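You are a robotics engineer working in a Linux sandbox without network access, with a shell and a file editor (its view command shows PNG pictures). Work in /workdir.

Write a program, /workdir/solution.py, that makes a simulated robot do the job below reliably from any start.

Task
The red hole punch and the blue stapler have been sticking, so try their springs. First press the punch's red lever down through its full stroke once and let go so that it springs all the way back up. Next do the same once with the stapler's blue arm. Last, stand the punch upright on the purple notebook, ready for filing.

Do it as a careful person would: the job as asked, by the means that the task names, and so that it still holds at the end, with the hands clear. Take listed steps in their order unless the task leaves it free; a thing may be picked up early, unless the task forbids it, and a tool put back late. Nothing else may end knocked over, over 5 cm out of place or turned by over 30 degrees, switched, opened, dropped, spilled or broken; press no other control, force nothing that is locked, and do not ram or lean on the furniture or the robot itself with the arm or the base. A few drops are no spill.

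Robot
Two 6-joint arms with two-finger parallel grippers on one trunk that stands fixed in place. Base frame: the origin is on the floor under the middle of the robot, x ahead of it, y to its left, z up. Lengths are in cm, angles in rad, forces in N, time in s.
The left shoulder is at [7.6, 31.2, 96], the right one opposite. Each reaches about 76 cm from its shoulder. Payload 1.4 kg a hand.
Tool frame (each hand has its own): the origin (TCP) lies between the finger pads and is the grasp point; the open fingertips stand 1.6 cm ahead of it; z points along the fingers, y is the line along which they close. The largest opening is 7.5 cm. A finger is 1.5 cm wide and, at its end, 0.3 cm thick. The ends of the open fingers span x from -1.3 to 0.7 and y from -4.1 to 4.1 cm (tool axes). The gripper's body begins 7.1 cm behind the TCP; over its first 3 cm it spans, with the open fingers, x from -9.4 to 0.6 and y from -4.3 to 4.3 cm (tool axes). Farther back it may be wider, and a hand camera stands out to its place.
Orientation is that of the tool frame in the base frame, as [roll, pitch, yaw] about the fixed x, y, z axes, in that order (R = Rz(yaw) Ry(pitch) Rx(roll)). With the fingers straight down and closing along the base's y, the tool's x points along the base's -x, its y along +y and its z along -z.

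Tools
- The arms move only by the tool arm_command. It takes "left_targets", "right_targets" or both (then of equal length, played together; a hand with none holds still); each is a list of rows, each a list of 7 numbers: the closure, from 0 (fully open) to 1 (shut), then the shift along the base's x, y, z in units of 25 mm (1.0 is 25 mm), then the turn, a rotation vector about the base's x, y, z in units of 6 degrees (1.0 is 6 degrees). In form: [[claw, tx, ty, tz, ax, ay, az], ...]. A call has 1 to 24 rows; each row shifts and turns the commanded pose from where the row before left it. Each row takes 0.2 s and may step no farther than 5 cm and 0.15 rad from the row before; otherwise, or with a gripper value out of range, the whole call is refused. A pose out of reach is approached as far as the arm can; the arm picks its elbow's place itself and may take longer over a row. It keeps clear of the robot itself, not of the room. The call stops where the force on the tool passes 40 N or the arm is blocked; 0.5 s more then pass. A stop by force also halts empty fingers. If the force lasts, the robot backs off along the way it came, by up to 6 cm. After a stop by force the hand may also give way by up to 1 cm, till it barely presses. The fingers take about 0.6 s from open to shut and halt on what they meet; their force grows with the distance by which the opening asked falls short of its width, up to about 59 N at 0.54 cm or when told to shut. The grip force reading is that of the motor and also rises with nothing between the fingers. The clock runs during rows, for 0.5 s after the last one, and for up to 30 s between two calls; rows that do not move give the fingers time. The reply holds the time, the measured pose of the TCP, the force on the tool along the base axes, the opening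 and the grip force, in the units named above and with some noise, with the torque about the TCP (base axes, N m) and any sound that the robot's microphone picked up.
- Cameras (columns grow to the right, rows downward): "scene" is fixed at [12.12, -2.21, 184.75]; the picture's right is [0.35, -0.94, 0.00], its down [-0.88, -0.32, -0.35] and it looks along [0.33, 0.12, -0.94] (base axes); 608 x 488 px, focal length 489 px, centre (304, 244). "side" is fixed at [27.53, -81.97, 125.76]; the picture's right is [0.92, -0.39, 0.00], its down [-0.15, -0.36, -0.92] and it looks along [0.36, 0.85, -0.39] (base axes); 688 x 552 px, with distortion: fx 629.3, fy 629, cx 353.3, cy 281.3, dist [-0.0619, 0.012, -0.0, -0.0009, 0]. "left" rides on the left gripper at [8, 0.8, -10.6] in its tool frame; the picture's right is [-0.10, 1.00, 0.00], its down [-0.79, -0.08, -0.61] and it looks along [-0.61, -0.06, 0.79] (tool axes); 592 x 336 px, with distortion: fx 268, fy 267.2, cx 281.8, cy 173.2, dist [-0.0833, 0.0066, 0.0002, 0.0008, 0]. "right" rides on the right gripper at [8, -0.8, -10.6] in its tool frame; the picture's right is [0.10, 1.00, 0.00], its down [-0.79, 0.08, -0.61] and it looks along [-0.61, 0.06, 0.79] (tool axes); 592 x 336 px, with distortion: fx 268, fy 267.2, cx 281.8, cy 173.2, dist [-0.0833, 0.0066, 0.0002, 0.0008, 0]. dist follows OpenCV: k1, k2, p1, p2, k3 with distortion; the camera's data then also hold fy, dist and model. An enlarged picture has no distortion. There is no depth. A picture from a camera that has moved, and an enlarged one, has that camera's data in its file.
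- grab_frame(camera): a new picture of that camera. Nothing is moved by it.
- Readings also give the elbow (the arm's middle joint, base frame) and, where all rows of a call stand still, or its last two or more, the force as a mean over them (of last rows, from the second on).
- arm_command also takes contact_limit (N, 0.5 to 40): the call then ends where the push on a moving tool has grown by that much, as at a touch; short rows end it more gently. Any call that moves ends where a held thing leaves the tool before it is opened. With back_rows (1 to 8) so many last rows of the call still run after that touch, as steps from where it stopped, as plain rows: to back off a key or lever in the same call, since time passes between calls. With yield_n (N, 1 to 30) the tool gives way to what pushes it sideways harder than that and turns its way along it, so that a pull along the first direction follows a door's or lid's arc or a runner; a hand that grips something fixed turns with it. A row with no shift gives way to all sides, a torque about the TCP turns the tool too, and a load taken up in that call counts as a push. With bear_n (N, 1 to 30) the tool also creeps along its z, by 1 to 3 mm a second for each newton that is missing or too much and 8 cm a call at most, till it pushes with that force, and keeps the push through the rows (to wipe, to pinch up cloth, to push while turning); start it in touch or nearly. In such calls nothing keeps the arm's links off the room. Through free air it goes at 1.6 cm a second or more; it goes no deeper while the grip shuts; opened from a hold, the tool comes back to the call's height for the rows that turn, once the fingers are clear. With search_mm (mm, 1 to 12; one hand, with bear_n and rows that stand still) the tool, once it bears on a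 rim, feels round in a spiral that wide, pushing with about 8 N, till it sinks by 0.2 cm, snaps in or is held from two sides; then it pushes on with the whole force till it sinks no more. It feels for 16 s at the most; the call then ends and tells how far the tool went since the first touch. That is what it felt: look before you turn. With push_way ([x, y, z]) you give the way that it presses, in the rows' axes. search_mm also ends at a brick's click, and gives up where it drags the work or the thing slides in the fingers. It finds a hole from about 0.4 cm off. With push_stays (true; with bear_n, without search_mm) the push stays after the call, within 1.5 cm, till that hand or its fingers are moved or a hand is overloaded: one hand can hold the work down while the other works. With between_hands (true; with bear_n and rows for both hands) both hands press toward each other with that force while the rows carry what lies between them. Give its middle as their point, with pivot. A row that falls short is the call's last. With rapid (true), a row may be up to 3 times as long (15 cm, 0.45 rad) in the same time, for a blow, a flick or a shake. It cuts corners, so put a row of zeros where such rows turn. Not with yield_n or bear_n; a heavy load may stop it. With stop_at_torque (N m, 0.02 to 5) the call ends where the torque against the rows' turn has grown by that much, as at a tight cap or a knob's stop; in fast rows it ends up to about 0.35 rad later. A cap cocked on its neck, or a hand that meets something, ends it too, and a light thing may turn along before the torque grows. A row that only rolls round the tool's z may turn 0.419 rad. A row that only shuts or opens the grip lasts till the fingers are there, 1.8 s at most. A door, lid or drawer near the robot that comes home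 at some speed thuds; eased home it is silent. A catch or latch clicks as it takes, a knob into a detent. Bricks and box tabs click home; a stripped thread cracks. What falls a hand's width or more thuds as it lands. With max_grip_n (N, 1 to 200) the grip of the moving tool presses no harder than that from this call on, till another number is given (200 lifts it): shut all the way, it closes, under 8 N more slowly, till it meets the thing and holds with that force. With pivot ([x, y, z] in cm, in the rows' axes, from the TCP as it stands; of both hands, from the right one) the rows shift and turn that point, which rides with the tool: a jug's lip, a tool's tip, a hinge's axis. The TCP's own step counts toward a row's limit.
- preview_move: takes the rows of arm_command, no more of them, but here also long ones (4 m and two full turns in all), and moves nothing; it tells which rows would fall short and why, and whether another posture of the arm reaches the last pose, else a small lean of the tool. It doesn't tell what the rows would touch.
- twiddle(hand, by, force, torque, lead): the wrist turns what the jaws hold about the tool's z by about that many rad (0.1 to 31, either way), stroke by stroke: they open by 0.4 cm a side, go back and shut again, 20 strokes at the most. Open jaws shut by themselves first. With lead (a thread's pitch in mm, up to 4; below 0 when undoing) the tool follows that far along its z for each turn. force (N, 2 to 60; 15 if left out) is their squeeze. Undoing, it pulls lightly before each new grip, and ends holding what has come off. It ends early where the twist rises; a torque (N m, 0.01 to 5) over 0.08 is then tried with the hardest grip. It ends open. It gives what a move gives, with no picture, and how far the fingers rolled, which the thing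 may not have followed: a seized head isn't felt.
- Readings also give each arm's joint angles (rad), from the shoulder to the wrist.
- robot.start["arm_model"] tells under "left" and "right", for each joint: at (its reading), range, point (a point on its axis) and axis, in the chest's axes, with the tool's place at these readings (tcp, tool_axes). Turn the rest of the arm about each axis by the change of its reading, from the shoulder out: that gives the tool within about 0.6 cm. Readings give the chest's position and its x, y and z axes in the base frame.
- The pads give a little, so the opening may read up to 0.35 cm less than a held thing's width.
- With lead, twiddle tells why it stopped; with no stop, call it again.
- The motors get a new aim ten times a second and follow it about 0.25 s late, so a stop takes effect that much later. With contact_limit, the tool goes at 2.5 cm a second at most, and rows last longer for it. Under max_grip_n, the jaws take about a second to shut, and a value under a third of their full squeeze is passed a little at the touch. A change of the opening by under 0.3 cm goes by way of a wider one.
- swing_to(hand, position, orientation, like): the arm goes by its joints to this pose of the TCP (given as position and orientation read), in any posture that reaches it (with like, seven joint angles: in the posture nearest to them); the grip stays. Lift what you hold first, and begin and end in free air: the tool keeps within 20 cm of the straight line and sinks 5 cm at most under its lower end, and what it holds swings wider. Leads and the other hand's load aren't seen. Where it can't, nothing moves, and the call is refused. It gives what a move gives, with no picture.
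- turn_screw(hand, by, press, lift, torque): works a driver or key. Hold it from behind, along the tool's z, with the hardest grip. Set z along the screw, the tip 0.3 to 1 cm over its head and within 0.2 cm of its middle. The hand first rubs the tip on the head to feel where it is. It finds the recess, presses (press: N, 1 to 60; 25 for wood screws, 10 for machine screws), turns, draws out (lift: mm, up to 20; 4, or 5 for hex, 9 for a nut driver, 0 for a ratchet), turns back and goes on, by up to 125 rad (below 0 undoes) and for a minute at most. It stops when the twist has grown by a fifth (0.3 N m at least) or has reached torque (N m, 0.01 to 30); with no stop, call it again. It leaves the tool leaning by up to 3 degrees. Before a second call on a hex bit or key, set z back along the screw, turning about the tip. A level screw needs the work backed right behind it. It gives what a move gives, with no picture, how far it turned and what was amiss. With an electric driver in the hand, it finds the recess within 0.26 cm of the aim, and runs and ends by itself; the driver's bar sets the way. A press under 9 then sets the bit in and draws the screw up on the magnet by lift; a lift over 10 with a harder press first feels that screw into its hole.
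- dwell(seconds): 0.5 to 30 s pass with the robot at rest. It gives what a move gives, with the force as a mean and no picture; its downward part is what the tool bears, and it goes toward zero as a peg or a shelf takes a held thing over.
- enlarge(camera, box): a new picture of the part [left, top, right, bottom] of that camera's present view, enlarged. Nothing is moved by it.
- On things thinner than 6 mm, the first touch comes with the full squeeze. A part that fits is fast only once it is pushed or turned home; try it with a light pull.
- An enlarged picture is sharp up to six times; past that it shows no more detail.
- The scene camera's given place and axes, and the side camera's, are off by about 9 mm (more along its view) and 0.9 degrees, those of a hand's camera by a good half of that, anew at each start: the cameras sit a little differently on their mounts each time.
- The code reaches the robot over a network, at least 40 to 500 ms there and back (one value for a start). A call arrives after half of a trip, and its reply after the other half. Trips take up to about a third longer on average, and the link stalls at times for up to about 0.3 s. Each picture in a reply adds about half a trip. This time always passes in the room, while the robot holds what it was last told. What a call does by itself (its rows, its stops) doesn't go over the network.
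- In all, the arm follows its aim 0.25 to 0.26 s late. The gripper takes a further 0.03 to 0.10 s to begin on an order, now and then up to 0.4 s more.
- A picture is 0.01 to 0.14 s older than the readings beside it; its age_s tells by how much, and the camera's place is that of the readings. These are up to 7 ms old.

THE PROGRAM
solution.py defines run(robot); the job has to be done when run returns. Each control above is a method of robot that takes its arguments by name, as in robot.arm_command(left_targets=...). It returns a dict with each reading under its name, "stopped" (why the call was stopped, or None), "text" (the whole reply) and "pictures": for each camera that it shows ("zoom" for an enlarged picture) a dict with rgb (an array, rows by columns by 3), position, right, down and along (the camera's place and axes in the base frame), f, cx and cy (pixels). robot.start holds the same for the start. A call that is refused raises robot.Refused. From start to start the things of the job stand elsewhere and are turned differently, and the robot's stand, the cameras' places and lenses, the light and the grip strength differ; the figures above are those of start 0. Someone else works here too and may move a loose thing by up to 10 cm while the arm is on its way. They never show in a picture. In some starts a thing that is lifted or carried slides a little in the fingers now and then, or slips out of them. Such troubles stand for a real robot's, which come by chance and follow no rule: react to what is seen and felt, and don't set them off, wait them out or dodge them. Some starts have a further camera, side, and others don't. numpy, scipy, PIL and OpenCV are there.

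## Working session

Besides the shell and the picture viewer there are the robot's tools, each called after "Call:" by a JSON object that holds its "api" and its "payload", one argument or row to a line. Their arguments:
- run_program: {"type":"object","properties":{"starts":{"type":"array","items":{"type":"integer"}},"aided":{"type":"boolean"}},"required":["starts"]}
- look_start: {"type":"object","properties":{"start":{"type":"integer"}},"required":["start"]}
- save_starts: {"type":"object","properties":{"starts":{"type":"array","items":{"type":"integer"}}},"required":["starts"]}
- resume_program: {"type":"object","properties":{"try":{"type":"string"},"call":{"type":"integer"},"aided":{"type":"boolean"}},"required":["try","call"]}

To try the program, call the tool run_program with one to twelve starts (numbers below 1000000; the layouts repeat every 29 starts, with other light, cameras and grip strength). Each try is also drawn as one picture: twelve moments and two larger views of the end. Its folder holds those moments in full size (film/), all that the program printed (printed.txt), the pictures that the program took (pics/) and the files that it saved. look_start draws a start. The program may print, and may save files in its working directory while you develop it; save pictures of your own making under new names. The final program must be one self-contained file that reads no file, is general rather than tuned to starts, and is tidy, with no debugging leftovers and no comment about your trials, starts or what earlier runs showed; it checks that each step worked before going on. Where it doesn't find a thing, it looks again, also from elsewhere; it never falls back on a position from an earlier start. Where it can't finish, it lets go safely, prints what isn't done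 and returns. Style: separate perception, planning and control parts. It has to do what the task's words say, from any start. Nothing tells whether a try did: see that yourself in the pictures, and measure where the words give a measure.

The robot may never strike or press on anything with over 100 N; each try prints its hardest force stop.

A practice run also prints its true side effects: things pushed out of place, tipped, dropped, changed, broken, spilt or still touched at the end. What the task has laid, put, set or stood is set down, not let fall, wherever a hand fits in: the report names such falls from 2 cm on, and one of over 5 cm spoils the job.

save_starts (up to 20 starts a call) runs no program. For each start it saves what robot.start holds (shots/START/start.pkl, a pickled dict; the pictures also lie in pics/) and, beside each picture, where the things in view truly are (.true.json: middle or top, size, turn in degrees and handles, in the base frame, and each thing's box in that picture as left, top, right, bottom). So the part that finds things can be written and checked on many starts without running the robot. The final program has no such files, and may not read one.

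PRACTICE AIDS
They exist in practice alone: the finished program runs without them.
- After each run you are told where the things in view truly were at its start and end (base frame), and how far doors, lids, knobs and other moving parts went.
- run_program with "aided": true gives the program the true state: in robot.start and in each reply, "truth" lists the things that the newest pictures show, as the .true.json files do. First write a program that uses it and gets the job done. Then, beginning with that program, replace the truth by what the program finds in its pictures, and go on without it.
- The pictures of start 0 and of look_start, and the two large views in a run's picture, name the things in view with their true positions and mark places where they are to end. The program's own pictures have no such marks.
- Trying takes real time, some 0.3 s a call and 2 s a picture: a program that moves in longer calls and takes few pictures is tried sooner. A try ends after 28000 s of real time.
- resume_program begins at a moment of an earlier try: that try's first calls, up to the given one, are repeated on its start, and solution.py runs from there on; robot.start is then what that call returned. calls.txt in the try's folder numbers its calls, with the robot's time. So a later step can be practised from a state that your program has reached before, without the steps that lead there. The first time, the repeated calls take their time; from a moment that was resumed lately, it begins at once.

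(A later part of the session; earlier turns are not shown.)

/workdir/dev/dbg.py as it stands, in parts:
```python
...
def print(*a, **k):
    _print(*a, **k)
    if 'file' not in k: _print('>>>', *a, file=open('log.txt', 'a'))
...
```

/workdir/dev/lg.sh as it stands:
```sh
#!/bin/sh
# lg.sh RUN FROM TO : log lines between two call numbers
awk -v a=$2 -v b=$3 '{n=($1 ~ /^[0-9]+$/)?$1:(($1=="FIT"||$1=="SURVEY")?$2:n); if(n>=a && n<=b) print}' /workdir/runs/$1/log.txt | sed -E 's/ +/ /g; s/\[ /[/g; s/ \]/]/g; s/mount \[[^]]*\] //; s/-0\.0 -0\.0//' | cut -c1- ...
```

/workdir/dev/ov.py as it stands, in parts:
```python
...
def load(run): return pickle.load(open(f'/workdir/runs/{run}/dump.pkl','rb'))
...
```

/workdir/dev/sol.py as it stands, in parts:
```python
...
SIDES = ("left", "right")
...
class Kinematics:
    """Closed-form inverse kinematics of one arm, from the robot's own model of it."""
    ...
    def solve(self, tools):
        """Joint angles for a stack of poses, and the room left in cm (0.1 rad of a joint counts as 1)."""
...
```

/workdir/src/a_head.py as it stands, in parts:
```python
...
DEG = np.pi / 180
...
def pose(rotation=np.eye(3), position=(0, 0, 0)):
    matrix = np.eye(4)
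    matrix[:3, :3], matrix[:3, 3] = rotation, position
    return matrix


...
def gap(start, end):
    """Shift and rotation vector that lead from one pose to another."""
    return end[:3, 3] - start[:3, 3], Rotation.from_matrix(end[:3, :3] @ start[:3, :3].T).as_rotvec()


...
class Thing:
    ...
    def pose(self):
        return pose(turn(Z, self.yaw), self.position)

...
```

View /workdir/runs/014_start2/film.png

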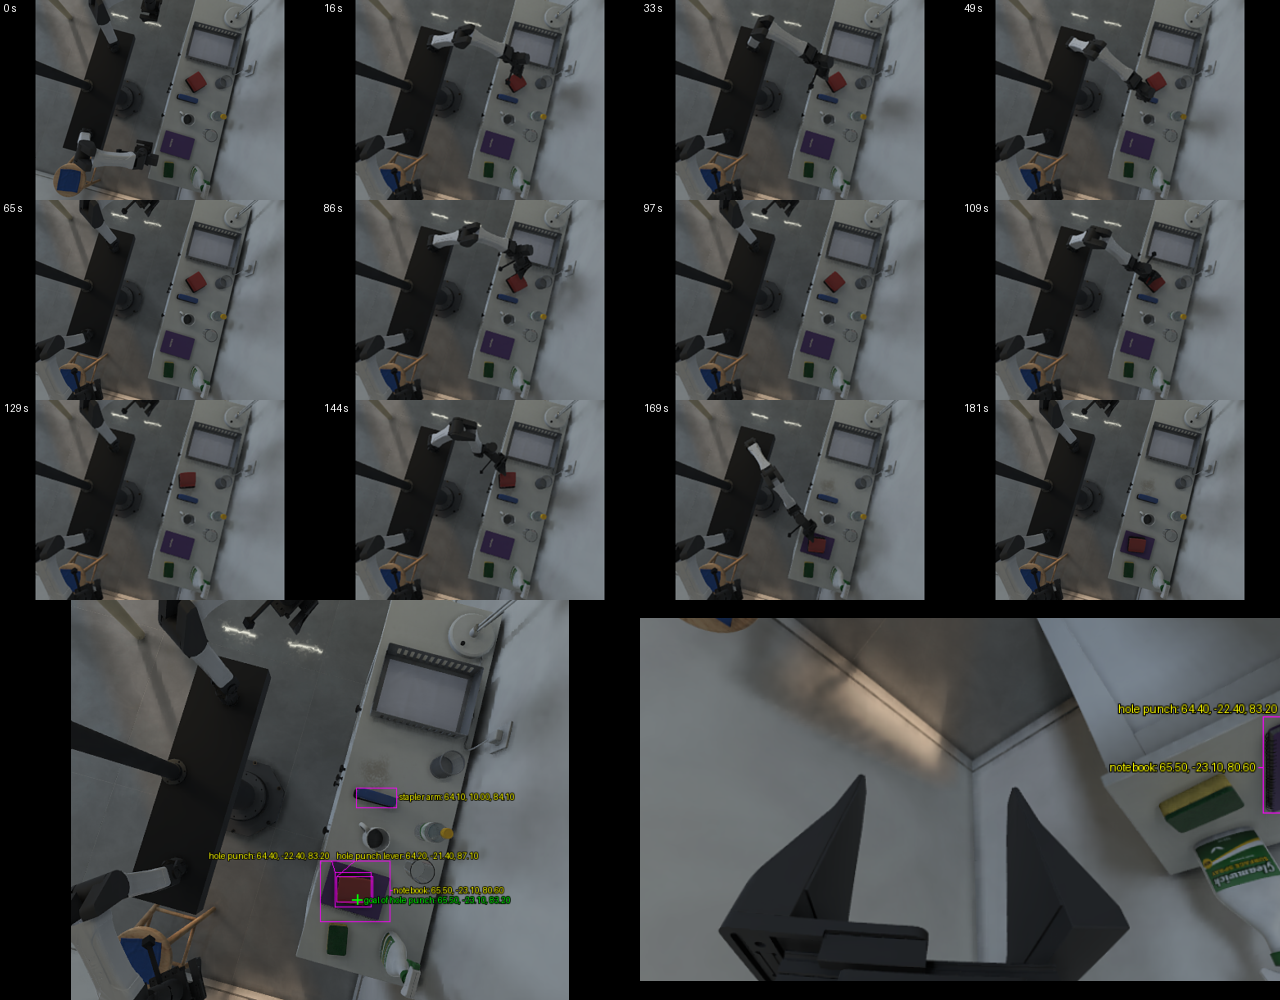

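```bash
cd /workdir; cat dev/t_block.py; python3 dev/t_block.py 014_start2 | head -40
```

```text
import sys,re; sys.path.insert(0,'/workdir/dev')
from t_stiff import *
for run in sys.argv[1:]:
    D=pickle.load(open(f'/workdir/runs/{run}/dump.pkl','rb')); K={s:Kinematics(D['start'],s) for s in SIDES}; cmd={}; big=[]
    for n,c,sd,kw,r,st in D['moves']:
        P=pose(Rotation.from_euler('xyz',r['orientation']).as_matrix(),r['position'])
        if c=='swing_to': cmd[sd]=pose(Rotation.from_euler('xyz',kw['orientation']).as_matrix(),kw['position'])
        elif sd in cmd:
            rows=kw[sd+'_targets']
            if st: rows=rows[:int(re.search(r'row (\d+)',st)[1])]
            for row in rows:
                row=np.array(row); C=cmd[sd]; cmd[sd]=pose(Rotation.from_rotvec(row[4:]*6*DEG).as_matrix()@C[:3,:3],C[:3,3]+row[1:4]*2.5)
        if sd in cmd:
            q=K[sd].solve(P[None])[0][0]; qc,room=K[sd].solve(cmd[sd][None]); e=(qc[0]-q)/DEG; s,ro=gap(P,cmd[sd])
            J=jac(K[sd],q)[:3]/100; F=np.linalg.lstsq(J.T,-e*DEG*[80,80,80,10,10,10],rcond=None)[0]
            line=f"{n} e {e.round(1)} d {s.round(1)} |d| {np.linalg.norm(s):.1f} rot {np.linalg.norm(ro)/DEG:.0f} room {room[0]:.1f} slope {np.degrees(np.arcsin(-P[2,2])):.0f} Ftrue {F.round(0)} Fread {np.round(r.get('mean force',r['wrist_force']))}"
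            if st: print(run,'STOP',line,st[30:60])
            elif (run=='013_start2' and 57<=n<=67): print('    ',line)
            else: big.append((np.abs(e).max(),np.linalg.norm(s),line))
        if st: cmd[sd]=P
    print(' max e',max(big)[2]); print(' max d',max(big,key=lambda b:b[1])[2])
print(K['left'].limits/DEG, K['left'].points, K['left'].tool)
014_start2 STOP 26 e [ 0.9  9.5  4.   9.9  4.2 -1.4] d [ -8.3   0.3 -14.2] |d| 16.4 rot 24 room 5.2 slope 50 Ftrue [-13.   3.  23.] Fread [-4.  1.  2.] the arm was blocked (hand on s
014_start2 STOP 28 e [ 0.6  6.3  6.5  9.9  2.4 -2.1] d [ -8.5   0.2 -12.9] |d| 15.5 rot 23 room 5.2 slope 47 Ftrue [ 7.  1. 14.] Fread [-0.  0.  2.] the arm was blocked (hand on s
014_start2 STOP 72 e [ 1.4 -4.3  6.  -2.7  5.7  5.6] d [-1.2  0.1  0.6] |d| 1.4 rot 7 room 8.2 slope 45 Ftrue [ 35.   1. -15.] Fread [-8. -1. -1.]  the held thing left the tool;
 max e 25 e [ 0.7  8.1  3.5  7.6  2.3 -1.2] d [ -7.1   0.  -11.7] |d| 13.7 rot 19 room 5.1 slope 54 Ftrue [-10.   2.  20.] Fread [-12.   2.  19.]
 max d 25 e [ 0.7  8.1  3.5  7.6  2.3 -1.2] d [ -7.1   0.  -11.7] |d| 13.7 rot 19 room 5.1 slope 54 Ftrue [-10.   2.  20.] Fread [-12.   2.  19.]
[[-148.  173.]
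 [ -88.  118.]
 [   2.  175.]
 [ -88.   88.]
 [   2.  178.]
 [-118.  118.]] [[  5.99  30.02  91.91]
 [  7.53  31.3   96.  ]
 [  9.33  32.79 122.3 ]
 [ 28.36  48.63 127.1 ]
 [ 31.43  51.2  119.73]
 [ 28.39  48.71 116.17]] [[ -1.    -0.    -0.    23.98]
 [ -0.     1.     0.01  48.84]
 [  0.     0.01  -1.   103.08]
 [  0.     0.     0.     1.  ]]
```

```bash
cd /workdir && ls runs; cat > dev/t_block2.py <<'EOF'
import sys,re,glob; sys.path.insert(0,'/workdir/dev')
from t_stiff import *
ok=[]
for f in sorted(glob.glob('/workdir/runs/*/dump.pkl')):
    run=f.split('/')[-2]
    try: D=pickle.load(open(f,'rb')); D['moves']
    except Exception as e: continue
    K={s:Kinematics(D['start'],s) for s in SIDES}; cmd={}; last={}
    for n,c,sd,kw,r,st in D['moves']:
        P=pose(Rotation.from_euler('xyz',r['orientation']).as_matrix(),r['position'])
        if c=='swing_to': cmd[sd]=pose(Rotation.from_euler('xyz',kw['orientation']).as_matrix(),kw['position'])
        elif sd in cmd:
            rows=kw[sd+'_targets']; tot=len(rows)
            if st: rows=rows[:int(re.search(r'row (\d+)',st)[1])]
            for row in rows:
                row=np.array(row); C=cmd[sd]; cmd[sd]=pose(Rotation.from_rotvec(row[4:]*6*DEG).as_matrix()@C[:3,:3],C[:3,3]+row[1:4]*2.5)
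        if sd in cmd:
            ref=last.get(sd,P) if st else P
            q=K[sd].solve(ref[None])[0][0]; qc,room=K[sd].solve(cmd[sd][None]); e=(qc[0]-q)/DEG; s,ro=gap(ref,cmd[sd])
            line=f"{run} {n} e {e.round(1)} |d| {np.linalg.norm(s):.1f} rot {np.linalg.norm(ro)/DEG:.1f}"
            if st and 'blocked' in st: print('STOP',line,f'row {len(rows)}/{tot}')
            elif not st: ok.append((np.abs(e).max(),np.linalg.norm(s),np.linalg.norm(ro),line))
        if st: cmd[sd]=P
        last[sd]=P
for k in range(3):
    for o in sorted(ok,key=lambda o:-o[k])[:4]: print(k,o[3])
EOF
python3 dev/t_block2.py; grep -n "blocked" runs/014_start2/calls.txt | cut -c1-400
```

```text
002_start1
002_start9
003_start0
003_start13
003_start14
003_start3
003_start6
003_start8
004_start13
005_start13
006_start1
006_start2
007_start2
007_start4
008_start0
008_start1
008_start10
008_start12
008_start13
008_start2
008_start3
008_start4
008_start5
008_start6
008_start7
008_start8
009_start13
010_start13
011_start13
011_start4
012_start12
013_start2
014_start2
STOP 012_start12 100 e [  4.2   8.2   6.6 -26.   11.2  -1.2] |d| 4.3 rot 13.2 row 5/5
STOP 012_start12 104 e [-0.1 -1.9 -0.5 -4.2 -1.1  1.9] |d| 4.5 rot 7.2 row 1/1
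STOP 013_start2 25 e [ 0.3  2.6  5.8  7.   0.  -2.1] |d| 10.5 rot 15.6 row 3/3
STOP 013_start2 31 e [ 0.7  2.2  5.4  1.3 -0.3 -0.3] |d| 7.4 rot 8.9 row 3/3
STOP 013_start2 68 e [-0.   5.6  3.4  7.1 -0.5  0.1] |d| 10.7 rot 16.1 row 3/3
STOP 013_start2 75 e [-0.   1.7  4.9  4.6 -0.1 -0.2] |d| 7.7 rot 11.2 row 3/3
STOP 014_start2 26 e [ 0.7  8.2  4.   7.5  2.4 -1.2] |d| 14.1 rot 19.9 row 1/1
STOP 014_start2 28 e [ 1.1  8.3  4.1  7.7  3.2 -1.3] |d| 14.6 rot 20.3 row 5/5
0 013_start2 24 e [ 0.2  2.6  3.1  9.9 -0.  -2.2] |d| 9.3 rot 15.6
0 013_start2 23 e [ 0.2  2.3  2.9  9.7  0.1 -2.1] |d| 8.8 rot 15.0
0 013_start2 22 e [ 0.1  2.2  2.   8.9  0.3 -1.9] |d| 7.6 rot 13.1
0 013_start2 67 e [-0.   4.5  2.7  8.9 -0.5  0.1] |d| 9.8 rot 16.1
1 014_start2 25 e [ 0.7  8.1  3.5  7.6  2.3 -1.2] |d| 13.7 rot 19.4
1 014_start2 24 e [ 0.6  7.2  2.7  7.1  1.9 -1. ] |d| 12.0 rot 17.1
1 014_start2 23 e [ 0.5  6.   2.1  6.5  1.6 -1.1] |d| 10.1 rot 14.7
1 013_start2 67 e [-0.   4.5  2.7  8.9 -0.5  0.1] |d| 9.8 rot 16.1
2 014_start2 25 e [ 0.7  8.1  3.5  7.6  2.3 -1.2] |d| 13.7 rot 19.4
2 014_start2 24 e [ 0.6  7.2  2.7  7.1  1.9 -1. ] |d| 12.0 rot 17.1
2 013_start2 67 e [-0.   4.5  2.7  8.9 -0.5  0.1] |d| 9.8 rot 16.1
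2 013_start2 24 e [ 0.2  2.6  3.1  9.9 -0.  -2.2] |d| 9.3 rot 15.6
```

```bash
cd /workdir && ls dev; sh dev/lg.sh 012_start12 0 400 200 | grep -n "PLAN\|>>>"; sh dev/lg.sh 012_start12 84 108 200; tail -5 runs/014_start2/calls.txt | cut -c1-200; sed -n 66,72p runs/014_start2/calls.txt | cut -c1-160
```

```text
build.sh
dbg.py
exp1.py
exp2.py
exp3.py
exp4.py
feas.py
fitgeo.py
fitgeo2.py
lg.sh
lib0.py
m.py
m1.png
m2.png
montage.py
mp.png
ms.png
only_survey.py
ov.py
refit.py
sol.py
src_v1
sub.py
t1.py
t_block.py
t_block2.py
t_book.py
t_edge.py
t_final.py
t_k.py
t_map.py
t_perc.py
t_plan.py
t_press.py
t_stiff.py
t_why.py
tips.py
tips2.py
5:PLAN left slope 70 y_z 0.00
30:PLAN left slope 65 y_z 0.00
53:PLAN left d90/m35/u slide [53.55 26.51 80.02] yaw -150 h 0.0
75:PLAN left d59/m10/n final [57.8 -22.56 81.28] yaw 170 h 13.8
81:>>> Trying again: the hole punch has been moved
86:PLAN left d59/m10/n final [57.87 -22.56 81.28] yaw 170 h 13.8
125:>>> Done.
 84 l [0. 0. 0.] -> [52.49 25.73 97.15] F [0.1 0.2 2.1] w 4.2 P[63.3, 24.1, 81.9] y-153 t0  
 85 l [-0.11 -0.21 -9.17] -> [52.28 25.54 87.77] F [-1. 0.8 4.5] w 4.2 P[63.3, 24.1, 81.9] y-153 t0  
FIT 86 hole punch [63.36 24.08 80.61] yaw -151.1 ang 0.0 skew [1.39 2.07 0.83] m 0.87 c 54 d [-0.2 -0.17 0.15] ERR [0.06 -0.02 0.61] 1.9
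 87 l [2.56 -0.39 0.05] -> [54.64 25.19 87.79] F [-3.4 1.3 4.3] w 4.2 P[63.3, 24.1, 81.9] y-153 t0  
FIT 88 hole punch [63.35 24.02 80.71] yaw -151.2 ang 0.0 skew [2.29 1. 1.09] m 0.87 c 54 d [-0.01 -0.06 0.1] ERR [0.05 -0.08 0.71] 1.8
 89 l [3.97 -0.12 -0.3] -> [58.49 25.02 87.75] F [-3.1 1.3 2.3] w 4.2 P[63.3, 24.1, 81.9] y-153 t0  
 90 l [0. 0. 0.] -> [59.1 24.97 88.58] F [-0.6 0.2 1.3] w 0.92 P[63.4, 24.0, 82.7] y-151 t7 (far_down 2 side 7)  
 91 l [0. 0. 5.08] -> [58.27 25.05 89.94] F [3.4 -0.4 -6.] w 0.92 P[61.8, 24.0, 83.4] y-150 t13 (far_down 5 side 12)  
 92 l [0.34 0.02 10.49] -> [58.17 24.94 96.87] F [0.6 -0.2 -7.] w 0.92 P[62.4, 23.8, 90.5] y-152 t7 (far_down 2 side 6)  
 93 l [0.44 0.13 3.56] -> [59.05 25. 100.09] F [-1. -1.2 -8.6] w 0.92 P[63.9, 23.8, 94.2] y-153 t2 (far_down -1 side 1)  
 94 l [-2.88 -8.4 0.34] -> [56.8 16.69 101.41] F [5.1 -1.1 -6.4] w 0.92 P[61.7, 14.9, 95.7] y-162 t2 (far_down -2 side -1)  
 95 l [-3.16 -8.87 -0.98] -> [53.06 8.04 100.22] F [1.5 -0.1 -5.4] w 0.92 P[57.6, 5.9, 94.3] y-170 t0  
 96 l [0.92 -9.04 0.21] -> [54.21 -0.94 101.14] F [-4.5 2.9 -1.5] w 0.92 P[58.7, -3.6, 95.3] y-177 t2 (far_down -1 side -2)  
 97 l [0.17 -8.92 -0.71] -> [54.4 -9.76 100.24] F [-5.3 5.4 -2.3] w 0.92 P[58.5, -12.8, 94.1] y176 t1 (far_down -1 side 0)  
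 98 l [0.43 -9.01 0.19] -> [55.07 -18.7 100.09] F [-9.4 8.9 -3.5] w 0.92 P[58.8, -22.2, 93.7] y169 t0  
FIT 99 hole punch [57.94 -22.72 93.86] yaw 164.8 ang -0.0 skew [3.38 2.07 4.06] m 0.91 c 30 d [-0.1 -0.18 0.41] ERR [-0.86 -0.52 2.06] -4.2
FIT 99 notebook [56.6 -22.6 80.29] yaw 98.6 ang -0.0 skew [3.74 4.93 1.57] m 0.99 c 4 d [-1.27 -0.04 0.31] ERR [-1.4 0.2 0.29] 0.6
 100 l [-1.69 -0.16 -9.08] -> [53.06 -18.75 89.73] F [0. 0.7 -0.1] w 0.92 P[57.3, -21.5, 83.4] y175 t2 (far_down 2 side -1)  stopped in row 5 (left hand): the arm was blocked; the commanded pose is no
 101 l [0.32 -0.11 1.28] -> [53.13 -18.82 89.59] F [-4.3 6. 1.5] w 0.9 P[57.4, -21.6, 83.4] y176 t1 (far_down 0 side -1)  
 102 l [0.25 -0.04 1.42] -> [53.24 -18.73 89.69] F [-4.1 4.9 -2.] w 0.9 P[57.5, -21.6, 83.4] y176 t1 (far_down 0 side -1)  
 103 l [0.14 -0.13 1.32] -> [53.53 -18.77 90.16] F [-3.2 3.2 -2.2] w 0.9 P[58.0, -21.5, 83.8] y177 t2 (far_down 0 side -2)  
 104 l [-0.15 -0.09 0.85] -> [53.41 -18.77 89.47] F [0.8 -0.5 -0.7] w 0.92 P[57.7, -21.6, 83.3] y177 t1 (far_down 0 side -1)  stopped in row 1 (left hand): the arm was blocked; the commanded pose is n
 105 l [-0.03 -0.09 1.54] -> [53.35 -18.79 89.57] F [3. -2.5 -2.1] w 0.9 P[57.6, -21.6, 83.3] y177 t1 (far_down 0 side -1)  
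 107 l [0. 0. -1.] -> [53.33 -18.78 89.46] F [-2.3 2.7 1.7] w 0.9 P[57.7, -21.6, 83.3] y176 t1 (far_down 0 side -1)  
 108 l [0. 0. -1.] -> [53.3 -18.79 89.32] F [-5.5 5.7 4.5] w 0.92 P[57.7, -21.7, 83.4] y176 t2 (far_down -1 side -2) 0.5 -0.0 
130 177.3 s arm_command
131 179.3 s swing_to
132 180.7 s arm_command
133 180.8 s grab_frame
134 181.1 s enlarge
66 78.5 s arm_command
67 78.7 s grab_frame
68 80.3 s arm_command
69 81.2 s arm_command
70 84.4 s arm_command
71 85.6 s arm_command
72 88.2 s arm_command
```

```bash
cd /workdir && sh dev/lg.sh 012_start12 50 76 220; head -c 1500 dev/exp4.py
```

```text
 50 l swing -> [40.65 28.64 95.06] F [2.8 -0.2 -2.8] w 7.5 P[51.5, 24.4, 81.9] y169 t0  
FIT 51 hole punch [51.52 24.67 79.97] yaw 169.0 ang 0.0 skew [2.95 2.62 0.17] m 0.94 c 11 d [-0.03 0.16 -0.04] ERR [0.02 0.27 -0.03] 0.0
 52 l [0. 0. 0.] -> [40.62 28.62 95.09] F [1.7 -0.2 -0.7] w 5.41 P[51.5, 24.4, 81.9] y169 t0  
 53 l [2.3 -0.14 -4.67] -> [43.07 28.3 91.04] F [-0.8 -1.4 3.6] w 5.41 P[51.5, 24.4, 81.9] y169 t0  
FIT 54 hole punch [51.61 24.71 79.97] yaw 169.2 ang 0.0 skew [2.94 2.27 0.45] m 0.93 c 55 d [0.09 0.04 -0.] ERR [0.11 0.31 -0.03] 0.2
 55 l [2.17 0.13 -2.13] -> [44.83 28.66 88.38] F [-3.1 -1. 3.2] w 5.41 P[51.5, 24.4, 81.9] y169 t0  
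 56 l [0.41 -0.23 0.53] -> [45.26 28.49 88.79] F [1. 0.9 -3.5] w 5.41 P[51.5, 24.4, 81.9] y169 t0  
FIT 57 hole punch [51.65 24.46 80.01] yaw 169.5 ang 0.0 skew [2.83 2.29 0.73] m 0.96 c 47 d [0.04 -0.25 0.03] ERR [0.15 0.06 0.01] 0.5
 58 l [3.14 -0.44 -1.97] -> [48.32 27.95 86.88] F [-3.2 0.4 2.6] w 5.41 P[51.5, 24.4, 81.9] y169 t0  
 59 l [0. 0. 0.] -> [48.96 27.75 87.83] F [-1.7 0.5 1.2] w 2.24 P[51.7, 24.2, 82.4] y170 t5 (far_down -1 side 5) 1.0 -0.0 
 60 l [-0.58 0.26 -1.01] -> [49.1 27.07 87.81] F [-3.1 1. 3.] w 2.24 P[52.3, 23.6, 82.6] y177 t6 (far_down -3 side 6) 1.3 -0.0 
 61 l [-0.71 0.7 -0.99] -> [49.36 26.93 87.64] F [-2.5 -1.3 2.1] w 2.3 P[53.1, 23.7, 82.8] y-174 t7 (far_down -6 side 6) 2.3 -0.0 
 62 l [-0.82 0.52 -0.82] -> [49.44 26.95 87.31] F [-1.7 -1.1 4.9] w 2.38 P[53.8, 24.2, 82.8] y-165 t7 (far_down -9 side 5) 3.5 -0.0 
 63 l [-0.6 0.14 -0.49] -> [48.66 27.42 86.64] F [-2.3 -2.5 6.3] w 2.65 P[53.8, 24.7, 82.7] y-163 t8 (far_down -13 side 2) 5.4 -0.0 
 64 l [0.18 -0.33 0.18] -> [48.61 27.45 86.56] F [2.7 -5.1 4.] w 2.65 P[53.6, 24.7, 82.6] y-164 t7 (far_down -13 side 1) 6.2 -0.0 
 65 l [0. 0. 0.] -> [47.28 28.88 85.71] F [0.2 -2. 4.8] w 5.46 P[53.7, 24.5, 81.9] y-165 t0 1.7 -0.0 
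 66 l [-3.96 -3.52 3.76] -> [42.16 25.76 87.3] F [2. -0.3 -2.] w 5.42 P[53.7, 24.4, 81.9] y-164 t0  
 67 l [0. 0. 9.2] -> [41.9 25.89 96.08] F [0.4 0.5 -2.3] w 5.42 P[53.7, 24.4, 81.9] y-164 t0  
 68 l swing -> [21.96 52.05 99.61] F [1.1 -0.6 -2.9] w 5.42 P[53.7, 24.4, 81.9] y-164 t0  
 69 l [0. 0. 0.] -> [21.95 51.99 99.63] F [-0.7 -1.4 -2.6] w 7.5 P[53.7, 24.4, 81.9] y-164 t0  
SURVEY 71 hole punch [53.77 24.53 80.02] y-164 m0.97; stapler [59.12 10.09 80.] y-90 m0.97; notebook [57.8 -22.56 79.98] y98 m0.98; off [-0.71 1.02 0.] front [0. 46.8]
PLAN left d59/m10/n final [57.8 -22.56 81.28] yaw 170 h 13.8
 72 l swing -> [43.32 28.32 96.49] F [0.9 3. 1.2] w 7.5 P[53.7, 24.4, 81.9] y-164 t0  
FIT 73 hole punch [53.91 24.53 80.46] yaw -164.0 ang 0.0 skew [0.6 1.88 0.24] m 0.97 c 5 d [0.15 -0. 0.45] ERR [0.21 0.13 0.46] -0.0
 74 l [0. 0. 0.] -> [43.24 28.28 96.5] F [2.3 0.9 -1.8] w 4.2 P[53.7, 24.4, 81.9] y-164 t0  
 75 l [0. -0.19 -8.52] -> [43.23 28.18 88.36] F [1.7 -0.6 4.5] w 4.2 P[53.7, 24.4, 81.9] y-164 t0  
FIT 76 hole punch [56.37 24.27 80.79] yaw -162.5 ang 0.0 skew [1.64 -0.29 -0.71] m 0.88 c 40 d [2.45 -0.25 0.33] ERR [-1.33 -0.03 0.79] -3.5
>>> Trying again: the hole punch has been moved
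def run(robot):
    L=Arm(robot,'left'); names=['hole punch lever','hole punch']
    L.grip(1.0)
    tip=np.array([-.3,0,1.6])
    def place(p,R): return pose(R,p-R@tip)
    y0=truth(robot.start)['hole punch']['yaw']
    plan={137:[((5.75,3.8),(-1,0)),((-4.4,5.25),(0,-1))],10:[((-5.75,3.8),(1,0)),((4.4,5.25),(0,-1))],169:[((-4.4,5.25),(0,-1))]}[round(y0)]
    for k,(c,d) in enumerate(plan):
        for tr in range(2):
            P=punch_pose(truth(L.r)['hole punch']); cw=apply(P,[*c,1.2]); dw=P[:3,:3]@[*d,0]
            az=np.arctan2(cw[1]-30,cw[0]-6)
            for sl in range(75,30,-5):
                R=tool_R(az,np.radians(sl))
                if L.kin.margin(L.kin.ik(place(cw+6*dw+[0,0,3],R)))>.3 and L.kin.margin(L.kin.ik(place(cw+[0,0,9],R)))>.3: break
            T=place(cw-2.5*dw+[0,0,7],R)
            if k==0 and tr==0: L.swing(T)
            else: L.goto(T)
        log('slope',sl); L.goto(place(cw-2.5*dw,R),2); show(L,'down',names)
        for i in range(9):
            L.goto(place(cw+dw*(i-1),R)); show(L,'push',names)
        L.shift(-2*dw); L.shift([0,0,12]); show(L,'up',names)
```

```bash
cd /workdir && for r in runs/00[5-9]* runs/01*; do [ -f $r/log.txt ] && echo "$r: $(grep -h 'PLAN.*d[-0-9]*/\|>>>' $r/log.txt | cut -c1-60 | tr '\n' '|')"; done; grep -n "for heading" -A6 dev/src_v1/c_planning.py
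```

```text
runs/005_start13: 
runs/006_start1: 
runs/006_start2: 
runs/007_start2: 
runs/007_start4: 
runs/008_start0: 
runs/008_start1: 
runs/008_start10: 
runs/008_start12: 
runs/008_start13: 
runs/008_start2: 
runs/008_start3: 
runs/008_start4: 
runs/008_start5: 
runs/008_start6: 
runs/008_start7: 
runs/008_start8: 
runs/009_start13: 
runs/010_start13: >>> hole punch: pressed to 21 degrees, back at 7|>>> stapler: pressed to 9 degrees, back at -0|PLAN right d-0/m0/n final [ 59.06 -18.89  81.27] yaw -120 h |>>> Trying again: the right hand did not get where it was se|>>> Not done (cannot find the hole punch): stand the punch o|
runs/011_start13: >>> hole punch: pressed to 1.02, back at 0.03|>>> stapler: pressed to 0.96, back at -0.02|PLAN right d-0/m0/n final [ 58.45 -19.1   81.27] yaw -120 h |>>> Not done (cannot find the notebook): stand the punch on |
runs/011_start4: >>> Trying again: the left arm stopped: stopped in row 3 (le|>>> hole punch: pressed to 0.99, back at 0.21|>>> stapler: pressed to 0.96, back at -0.02|PLAN right d-46/m10/n final [ 57.44 -21.4   81.27] yaw -70 h|>>> Trying again: the right arm stopped: stopped in row 3 (r|PLAN right d-46/m10/n final [ 57.76 -21.34  81.27] yaw -70 h|>>> Not done (cannot find the notebook): stand the punch on |
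runs/012_start12: PLAN left d90/m35/u slide [53.55 26.51 80.02] yaw -150 h 0.0|PLAN left d59/m10/n final [ 57.8  -22.56  81.28] yaw 170 h 1|>>> Trying again: the hole punch has been moved|PLAN left d59/m10/n final [ 57.87 -22.56  81.28] yaw 170 h 1|>>> Done.|
runs/013_start2: >>> Trying again: the hole punch never stood firm|>>> Trying again: the hole punch never stood firm|PLAN left d105/m35/n slide [58.94 22.33 80.01] yaw 180 h 0.0|PLAN left d44/m0/n final [ 64.59 -22.47  81.27] yaw -170 h 1|>>> Done.|
runs/014_start2: PLAN left d90/m45/n slide [57.21 27.02 80.02] yaw -165 h 0.0|>>> Trying again: the left arm stopped: stopped in row 10 (l|PLAN left d105/m45/u slide [58.21 24.67 80.02] yaw -165 h 0.|PLAN left d44/m0/n final [ 64.77 -22.59  81.27] yaw -170 h 1|>>> Done.|
96:    for heading, steepness, roll in product(range(-150, 151, 15), (0, 10, 20, 30), (0, np.pi)):
97-        x = np.sign(heading) * np.interp(abs(heading), (0, 30, 45, 75), (0, 2.2, 3.3, 4.0))
98-        y = np.interp(abs(heading), (0, 45, 90), (-3.5, -3.3, -3.0))
99-        along = turn(normal, heading * DEG) @ np.cross(normal, X)
100-        flat = np.column_stack([np.cross(normal, along), normal, along])
101-        place = np.array([x, y, 6.78 - (y + 3.5) * np.tan(LEVER_SLOPE) - 0.005 * x * x])
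102-        entry = pose(flat @ turn(X, steepness * DEG) @ turn(Z, roll), place + 0.8 * np.sin(steepness * DEG) * Z)
```

```bash
cd /workdir && for r in 006_start1 006_start2 007_start2 007_start4; do echo "== $r"; cut -c1-190 runs/$r/log.txt | head -22; done; sh dev/lg.sh 013_start2 0 400 190 | grep -A22 "PLAN left d105" | tail -12
```

```text
== 006_start1
[ 0.26  0.86  2.2  -1.3   1.95  1.9 ]
[ 0.26  0.86  2.2  -1.3   1.95  1.9 ]
pre p [54.23 17.81 87.29] F [-2.4  1.3  1.5] w 4.11  -0.0 ([66.7, 29.1, 81.9], 2.0, 0)
in p [59.06 18.37 86.36] F [-3.1  0.7  4.7] w 4.11  -0.0 ([66.7, 29.1, 81.9], 2.0, 0)
grip p [59.13 18.44 86.19] F [-1.7  0.2  1.3] w 0.0  -0.0 ([66.7, 29.1, 81.9], 2.0, 0)
lift p [59.3  18.43 86.86] F [ 1.3 -1.2 -3.4] w 0.0  -0.0 ([66.7, 29.1, 81.9], 2.0, 0)
lift p [59.66 18.42 88.91] F [ 2.5 -0.5 -3.1] w 0.0  -0.0 ([66.7, 29.1, 81.9], 2.0, 0)
lift p [59.84 18.53 90.3 ] F [ 3.1 -2.1 -4.9] w 0.0  -0.0 ([66.7, 29.1, 81.9], 2.0, 0)
lift p [59.93 18.54 91.84] F [ 3.6 -0.9 -4.1] w 0.0  -0.0 ([66.7, 29.1, 81.9], 2.0, 0)
lift p [59.94 18.56 93.3 ] F [ 0.2 -0.4 -3.4] w 0.0  -0.0 ([66.7, 29.1, 81.9], 2.0, 0)
grip p [59.94 18.56 93.3 ] F [-0.4 -0.2 -2.6] w 0.0  -0.0 ([66.7, 29.1, 81.9], 2.0, 0)
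[-0.29  0.6   2.05 -0.73  0.57  1.53]
turn p [54.22 27.5  95.13] F [-3.7 -1.8  1.4] w 0.0  -0.0 ([66.7, 29.1, 81.9], 2.0, 0)
dwell p [54.24 27.53 95.15] F [-3.2 -1.3  1.3] w 0.0  -0.0 ([66.7, 29.1, 81.9], 2.0, 0)
down p [54.26 27.57 93.68] F [-3.1 -1.   3. ] w 0.0  -0.0 ([66.7, 29.1, 81.9], 2.0, 0)
down p [54.29 27.52 92.28] F [-3.5 -1.1  2. ] w 0.0  -0.0 ([66.7, 29.1, 81.9], 2.0, 0)
down p [54.3  27.56 91.05] F [-3.3 -1.1  3.2] w 0.0  -0.0 ([66.7, 29.1, 81.9], 2.0, 0)
down p [54.48 27.59 90.7 ] F [-4.4 -1.2  5.1] w 0.0  -0.0 ([66.7, 29.1, 81.9], 2.0, 0)
open p [55.42 27.87 89.81] F [-4.3 -1.5 10.9] w 0.99  -0.0 ([66.7, 29.1, 81.9], 2.0, 0)
open p [56.22 28.04 89.38] F [-5.6 -1.6 17.3] w 1.5  -0.0 ([66.7, 29.1, 81.9], 2.0, 0)
open p [56.97 28.09 88.88] F [-5.6 -1.8 21.1] w 2.19  -0.0 ([66.7, 29.1, 81.9], 2.0, 0)
open p [57.34 27.85 88.17] F [-7.6 -3.3 24.5] w 2.79  -0.0 ([66.7, 29.1, 81.9], 2.0, 0)
== 006_start2
[ 0.2   0.87  1.82 -0.78  1.89 -1.65]
[ 0.2   0.87  1.82 -0.78  1.89 -1.65]
pre p [60.67 26.76 87.8 ] F [-2.   0.8  1.6] w 4.1  -0.0 ([66.7, 22.7, 81.9], 137.0, 0)
in p [65.76 27.58 87.25] F [-4.2  1.   3.7] w 4.1  -0.0 ([68.6, 22.5, 81.9], 129.0, 0)
grip p [65.69 27.58 86.6 ] F [-2.4  0.8  2.5] w 0.0  -0.0 ([68.8, 22.3, 81.9], 128.0, 0)
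lift p [65.87 27.78 86.29] F [-3.4  0.6 -2.3] w 0.0  -0.0 ([68.8, 22.3, 81.9], 128.0, 0)
lift p [66.63 27.77 87.41] F [ 0.2  0.8 -3.7] w 0.0  -0.0 ([68.9, 22.3, 81.9], 127.0, 0)
lift p [67.53 27.47 89.48] F [ 2.5 -0.4 -4.1] w 0.0  -0.0 ([68.9, 22.3, 81.9], 127.0, 0)
lift p [68.22 27.42 90.94] F [-1.2 -0.7 -2.9] w 0.0  -0.0 ([68.9, 22.3, 81.9], 127.0, 0)
lift p [68.38 27.32 92.57] F [-0.5  0.3 -3. ] w 0.0  -0.0 ([68.9, 22.3, 81.9], 127.0, 0)
grip p [68.38 27.32 92.58] F [-0.2 -0.  -2.3] w 0.0  -0.0 ([68.9, 22.3, 81.9], 127.0, 0)
None
turn p [64.74 25.31 94.29] F [-6.2  3.1  1.4] w 0.0  -0.0 ([68.9, 22.3, 81.9], 127.0, 0)
dwell p [64.77 25.3  93.13] F [ 6.1 -1.4 -2. ] w 0.0  -0.0 ([68.9, 22.3, 81.9], 127.0, 0)
down p [64.71 25.29 92.25] F [ 1.7 -0.  -1.9] w 0.0  -0.0 ([68.9, 22.3, 81.9], 127.0, 0)
down p [64.74 25.27 91.39] F [ 2.7 -1.1 -0.8] w 0.0  -0.0 ([68.9, 22.3, 81.9], 127.0, 0)
down p [64.86 25.26 90.92] F [ 1.  -0.7  0.3] w 0.0  -0.0 ([68.9, 22.3, 81.9], 127.0, 0)
down p [64.98 25.19 90.31] F [-1.9  0.8  1.7] w 0.0  -0.0 ([68.9, 22.3, 81.9], 127.0, 0)
down p [65.02 25.21 88.95] F [-0.2 -0.   2.1] w 0.0  -0.0 ([68.9, 22.3, 81.9], 127.0, 0)
down p [65.04 25.23 87.79] F [-1.4  0.2  1.9] w 0.0  -0.0 ([68.9, 22.3, 81.9], 127.0, 0)
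down p [64.98 25.3  87.12] F [-6.7  3.   4.1] w 0.0  -0.0 ([68.9, 22.3, 81.9], 127.0, 0)
open p [64.94 25.33 87.5 ] F [-5.8  2.6  4.4] w 0.97  -0.0 ([68.9, 22.3, 81.9], 127.0, 0)
== 007_start2
slope 60
down p [56.74 25.77 81.96] F [-4.8  0.6  0.9] w 0.0  -0.0 ([66.7, 22.7, 81.9], 137.0, 0)
push p [58.4  24.69 82.54] F [-3.7  1.4  1.1] w 0.0  -0.0 ([66.7, 22.7, 81.9], 137.0, 0)
push p [58.86 23.88 82.48] F [-7.3  1.3  0.5] w 0.0  -0.0 ([66.7, 22.7, 81.9], 137.0, 0)
push p [58.96 23.76 82.54] F [-10.    2.5   2.3] w 0.0  -0.0 ([66.7, 22.7, 81.9], 137.0, 0)
push p [60.31 22.83 82.54] F [-7.2  1.5  0.6] w 0.0  -0.0 ([68.1, 22.1, 81.9], 140.0, 0)
push p [61.14 22.02 82.56] F [2.3 0.8 3.1] w 0.0  -0.0 ([68.9, 21.6, 81.9], 143.0, 0)
push p [61.92 21.38 82.5 ] F [-11.3   3.9   3.3] w 0.0  -0.0 ([69.7, 21.3, 81.9], 145.0, 0)
push p [62.7  20.49 82.5 ] F [-14.7   3.5   2.3] w 0.0  -0.0 ([70.5, 20.8, 81.9], 149.0, 0)
push p [63.37 19.79 82.58] F [-10.    3.9   2.5] w 0.0  -0.0 ([71.1, 20.4, 81.9], 152.0, 0)
push p [63.79 19.31 82.57] F [-13.    4.2   2.8] w 0.0  -0.0 ([71.5, 20.2, 81.9], 154.0, 0)
up p [62.62 19.73 93.84] F [-0.5 -0.6  1.5] w 0.0  -0.0 ([71.5, 20.2, 81.9], 154.0, 0)
slope 35
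down p [71.49 11.58 83.76] F [-1.6  1.3  5. ] w 0.0  -0.0 ([71.5, 20.2, 81.9], 154.0, 0)
push p [71.37 12.7  81.72] F [-5.2  1.8  3.3] w 0.0  -0.0 ([71.5, 20.2, 81.9], 154.0, 0)
push p [71.39 13.42 81.52] F [-3.9  0.1  2.7] w 0.0  -0.0 ([71.5, 20.2, 81.9], 154.0, 0)
push p [71.33 14.07 81.06] F [-0.2 -1.5  3.8] w 0.0  -0.0 ([71.5, 20.2, 81.9], 154.0, 0)
push p [71.91 14.8  81.09] F [-10.8   0.    3.3] w 0.0  -0.0 ([72.0, 20.7, 81.9], 153.0, 0)
push p [72.98 17.35 81.24] F [-10.4   0.8   3.5] w 0.0  -0.0 ([72.9, 23.4, 81.9], 155.0, 0)
push p [73.25 17.51 81.39] F [-9.9 -1.2  2. ] w 0.0  -0.0 ([73.0, 23.5, 81.9], 155.0, 0)
push p [73.83 18.64 81.51] F [-11.5  -0.9   1.4] w 0.0  -0.0 ([73.5, 24.7, 81.9], 156.0, 0)
push p [74.27 19.07 81.78] F [-1.5 -2.1  0.1] w 0.0  -0.0 ([73.8, 25.1, 81.9], 156.0, 0)
== 007_start4
slope 75
down p [46.35 27.6  82.17] F [ 2.4 -0.9 -0.3] w 0.0  -0.0 ([56.1, 25.2, 81.9], 10.0, 0)
push p [48.18 27.68 82.9 ] F [-4.  -0.4 -0.1] w 0.0  -0.0 ([56.1, 25.2, 81.9], 10.0, 0)
push p [48.39 27.8  82.88] F [-7.5 -1.   2.2] w 0.0  -0.0 ([56.1, 25.2, 81.9], 10.0, 0)
push p [48.39 27.89 83.  ] F [-9.7 -0.6  3.9] w 0.0  -0.0 ([56.1, 25.2, 81.9], 10.0, 0)
push p [51.79 28.61 82.78] F [-9.4 -0.2  2.8] w 0.0  -0.0 ([59.1, 25.3, 81.9], 4.0, 0)
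push p [52.05 28.64 82.85] F [-10.5   0.2   5.3] w 0.0  -0.0 ([59.2, 25.3, 81.9], 3.0, 0)
push p [52.08 28.63 82.92] F [-13.7  -0.4   6.5] w 0.0  -0.0 ([59.3, 25.3, 81.9], 3.0, 0)
push p [54.65 28.88 82.77] F [-9.9 -0.4  5.9] w 0.0  -0.0 ([61.5, 25.1, 81.9], -1.0, 0)
push p [54.65 28.91 82.83] F [-16.8   0.1   7.3] w 0.0  -0.0 ([61.5, 25.1, 81.9], -1.0, 0)
push p [55.77 29.07 82.85] F [-18.3  -0.2   6.4] w 0.0  -0.0 ([62.5, 25.1, 81.9], -3.0, 0)
up p [56.06 29.05 92.22] F [-1.8  0.3 -2.5] w 0.0  -0.0 ([62.5, 25.1, 81.9], -3.0, 0)
slope 55
down p [66.14 32.65 82.08] F [ 5.9 -0.5  1.1] w 0.0  -0.0 ([62.5, 25.1, 81.9], -3.0, 0)
push p [65.86 31.55 81.57] F [1.3 0.1 0.9] w 0.0  -0.0 ([62.5, 25.1, 81.9], -3.0, 0)
push p [65.89 30.4  81.64] F [ 8.9  1.4 -1. ] w 0.0  -0.0 ([62.5, 25.1, 81.9], -3.0, 0)
push p [65.97 29.89 82.14] F [10.3  2.8 -1. ] w 0.0  -0.0 ([62.5, 24.9, 81.9], -4.0, 0)
push p [66.05 28.45 82.58] F [12.4  2.9 -1.6] w 0.0  -0.0 ([62.5, 23.8, 81.9], -7.0, 0)
push p [66.06 28.26 82.57] F [2.5 3.6 0.3] w 0.0  -0.0 ([62.5, 23.7, 81.9], -7.0, 0)
push p [66.04 24.68 83.13] F [-6.   2.7 -0.1] w 0.0  -0.0 ([61.9, 20.7, 81.9], -15.0, 0)
push p [66.12 24.72 83.01] F [8.3 1.1 3. ] w 0.0  -0.0 ([61.9, 20.7, 81.9], -15.0, 0)
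push p [66.11 24.69 82.94] F [-9.6  3.9  0.9] w 0.0  -0.0 ([61.9, 20.7, 81.9], -15.0, 0)
 150 l [0.63 -0.93 0.74] -> [57.62 24.15 89.14] F [-5.6 1.3 4.3] w 0.94 P[58.1, 19.9, 85.0] y178 t29 (far_down -13 side 26) 0.2 -0.0 
 151 l [0. 0. 0.] -> [56.92 24.54 87.47] F [-2. 0.4 1.3] w 5.38 P[57.5, 20.0, 82.2] y176 t4 (far_down 0 side 3)  
 152 l [-5.82 -1.75 2.88] -> [51.87 22.61 91.24] F [3.4 -0.7 -1.3] w 5.34 P[56.2, 19.0, 81.9] y-172 t0  
 153 l [0. 0. 5.46] -> [51.31 22.67 95.92] F [0.2 0.6 -2.6] w 5.34 P[56.2, 19.0, 81.9] y-172 t0  
 154 l swing -> [21.99 51.95 99.6] F [-0.1 -1.5 -2.9] w 5.34 P[56.2, 19.0, 81.9] y-172 t0  
 155 l [0. 0. 0.] -> [21.98 51.94 99.65] F [-0.1 -1.7 -2.2] w 7.45 P[56.2, 19.0, 81.9] y-172 t0  
SURVEY 157 hole punch [56.66 19.37 80.01] y-172 m0.98; stapler [64.58 10.33 80.] y-90 m0.96; notebook [66.09 -22.5 79.97] y89 m0.96; off [1.89 -1.85 0.] front [0.03 49.99]
PLAN left d44/m0/n final [64.59 -22.47 81.27] yaw -170 h 13.8
 158 l swing -> [47.95 26.1 97.12] F [2.2 1.4 0.4] w 7.45 P[56.2, 19.0, 81.9] y-172 t0  
FIT 159 hole punch [57.63 18.71 78.87] yaw -172.1 ang -0.0 skew [0.34 0.25 0.41] m 0.97 c 33 d [0.96 -0.66 -1.14] ERR [1.43 -0.29 -1.13] -0.1
 160 l [0. 0. 0.] -> [47.9 26.06 97.07] F [0.2 0.5 2.3] w 4.17 P[56.2, 19.0, 81.9] y-172 t0  
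 161 l [0.84 -0.73 -10.49] -> [48.29 25.13 86.63] F [-1.6 0.5 3.9] w 4.17 P[56.2, 19.0, 81.9] y-172 t0  
```

```bash
cd /workdir && cat dev/exp3.py | head -50; cat dev/t_plan.py
```

```text
def pinch(delta,mis,roll):
    sl=np.radians(15); n=np.array([0,np.sin(sl),np.cos(sl)])
    z=np.array([-np.sin(delta),np.cos(delta),0]); z[2]=-z[1]*np.tan(sl); z=unit(z)
    x=np.cross(n,z); R=rot(x,mis)@np.c_[x,n,z]
    R=R@rot([0,0,1],roll)
    a=abs(np.degrees(delta)); px=np.sign(delta)*np.interp(a,[0,20,45,90],[0,2,3.6,4]); py=np.interp(a,[0,45,90,135],[-3.5,-3.2,-2.4,-2.6])
    return pose(R,[px,py,6.75-(py+3.5)*np.tan(sl)])
def run(robot):
    L=Arm(robot,'left'); names=['hole punch lever','hole punch']
    y0=truth(robot.start)['hole punch']['yaw']
    d,mis={137:(135,30),10:(-90,10),169:(120,20)}[round(y0)]
    L.grip(.45)
    for k in range(2):
        P=punch_pose(truth(robot.grab_frame(camera='scene'))['hole punch'])
        G=max([P@pinch(np.radians(d),np.radians(mis),r) for r in(0,np.pi)],key=lambda G:L.kin.margin(L.kin.ik(G))+.5*(G[:3,0]@P[:3,1]<0))
        pre=G@pose(np.eye(3),[0,0,-5]); up=pre.copy(); up[2,3]+=10
        log(L.kin.ik(G))
        if k==0: L.swing(up)
        else: L.goto(up)
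    L.goto(pre,2); show(L,'pre',names)
    robot.grab_frame(camera='left')
    L.goto(G,2); show(L,'in',names)
    robot.grab_frame(camera='left')
    L.grip(1.0,8,max_grip_n=12); show(L,'grip',names)
    f=unit([*G[:2,2],0])
    for i in range(5):
        L.shift(np.array([0,0,1.6])+f*mis/45*(i<4)); show(L,'lift',names)
    L.grip(1.0,4,max_grip_n=200); show(L,'grip',names)
    robot.grab_frame(camera='left'); zoom(robot,'side',G[:3,3]+[0,0,3],12)
    c=np.array(truth(L.r)['hole punch']['centre']); sg=np.sign(d)
    Rz=rot([0,0,1],sg*np.radians(50)); T=L.T; T2=pose(Rz@T[:3,:3],c+Rz@(T[:3,3]-c)+[0,0,1]); log(L.kin.ik(T2))
    L.goto(T2); show(L,'turn',names)
    L.r=robot.dwell(seconds=5); show(L,'dwell',names)
    f=unit([*L.T[:2,2],0])
    L.grip(1.0,4,max_grip_n=12)
    for i in range(8):
        L.shift(np.array([0,0,-1.3]),hold=2); show(L,'down',names)
        if L.T[2,3]<G[2,3]+.4 or L.r['left_mean force'][2]>4: break
    for c in np.linspace(.88,.45,6):
        L.claw=c; L.goto(pose(L.T[:3,:3],[*L.T[:2,3],G[2,3]]),n=2,hold=2); show(L,'open',names)
    L.shift(-6*L.T[:3,2]); show(L,'out',names)
import sys,pickle,json,glob,time; sys.path.insert(0,'dev')
from sol import *
np.set_printoptions(precision=1,suppress=True,linewidth=200)
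GR=lever_grasps()
def gname(g):
    a=g.held[:3,0]*np.sign(g.held[2,1]); return f"d{np.degrees(np.arctan2(-a[1],-a[0])):.0f}/m{g.steepness/DEG:.0f}/{'u' if g.held[2,1]>0 else 'n'}"
def scene_of(i):
    s=pickle.load(open(f'shots/{i}/start.pkl','rb')); T={a['name']:a for a in json.load(open(f'shots/{i}/pics/000_scene.true.json'))['things']}
    v=View(s['pictures']['scene']); th=[locate(v,spot(v,sh)) for sh in THINGS]; S=Scene(v,th)
    S.offset=np.r_[np.array(T['hole punch']['centre'][:2])-th[0].position[:2],0]
    return {sd:Kinematics(s,sd) for sd in SIDES},S
def chain(K,S):
    out=[]
    for k in range(4):
        t=None
        for H in CLUTTER_HEIGHTS:
            t=Planner(K,GR,S,H).transfer()
            if t: break
        if not t: out.append('NONE'); break
        g=t.route[-1]; yaw=np.arctan2(g[1,0],g[0,0])
        out.append(f"{t.side[0]} {gname(t.grasp)}{'' if H>10 else ' LOW'} ->{g[:2,3]} b{wrap(yaw+np.pi/2)/DEG:.0f} h{t.route[0][2,3]-80:.0f}")
        if t.grasp.firm: break
        S.things[PUNCH]=Thing(PUNCH,g[:3,3]-S.offset,yaw)
    return ' | '.join(out)
if __name__=='__main__':
    print(len(GR),' '.join(gname(g) for g in GR if g.held[0,3]>=0))
    for i in (list(map(int,sys.argv[1:])) or range(1,15)):
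        K,S=scene_of(i); t0=time.time(); P=Planner(K,GR,S,10.5); o=[]
        for sh in (PUNCH,STAPLER):
            r=P.press(sh); o.append(r and f"{r[0][0]}{np.degrees(np.arcsin(-r[1][2,2])):.0f}/{np.degrees(np.arcsin(r[1][2,1])):.0f}")
        t1=time.time(); p=S[PUNCH]
        print(i,*o,p.position[:2],f'b{wrap(p.yaw+np.pi/2)/DEG:.0f}:',chain(K,S),f'{t1-t0:.1f}s {time.time()-t1:.1f}s')
```

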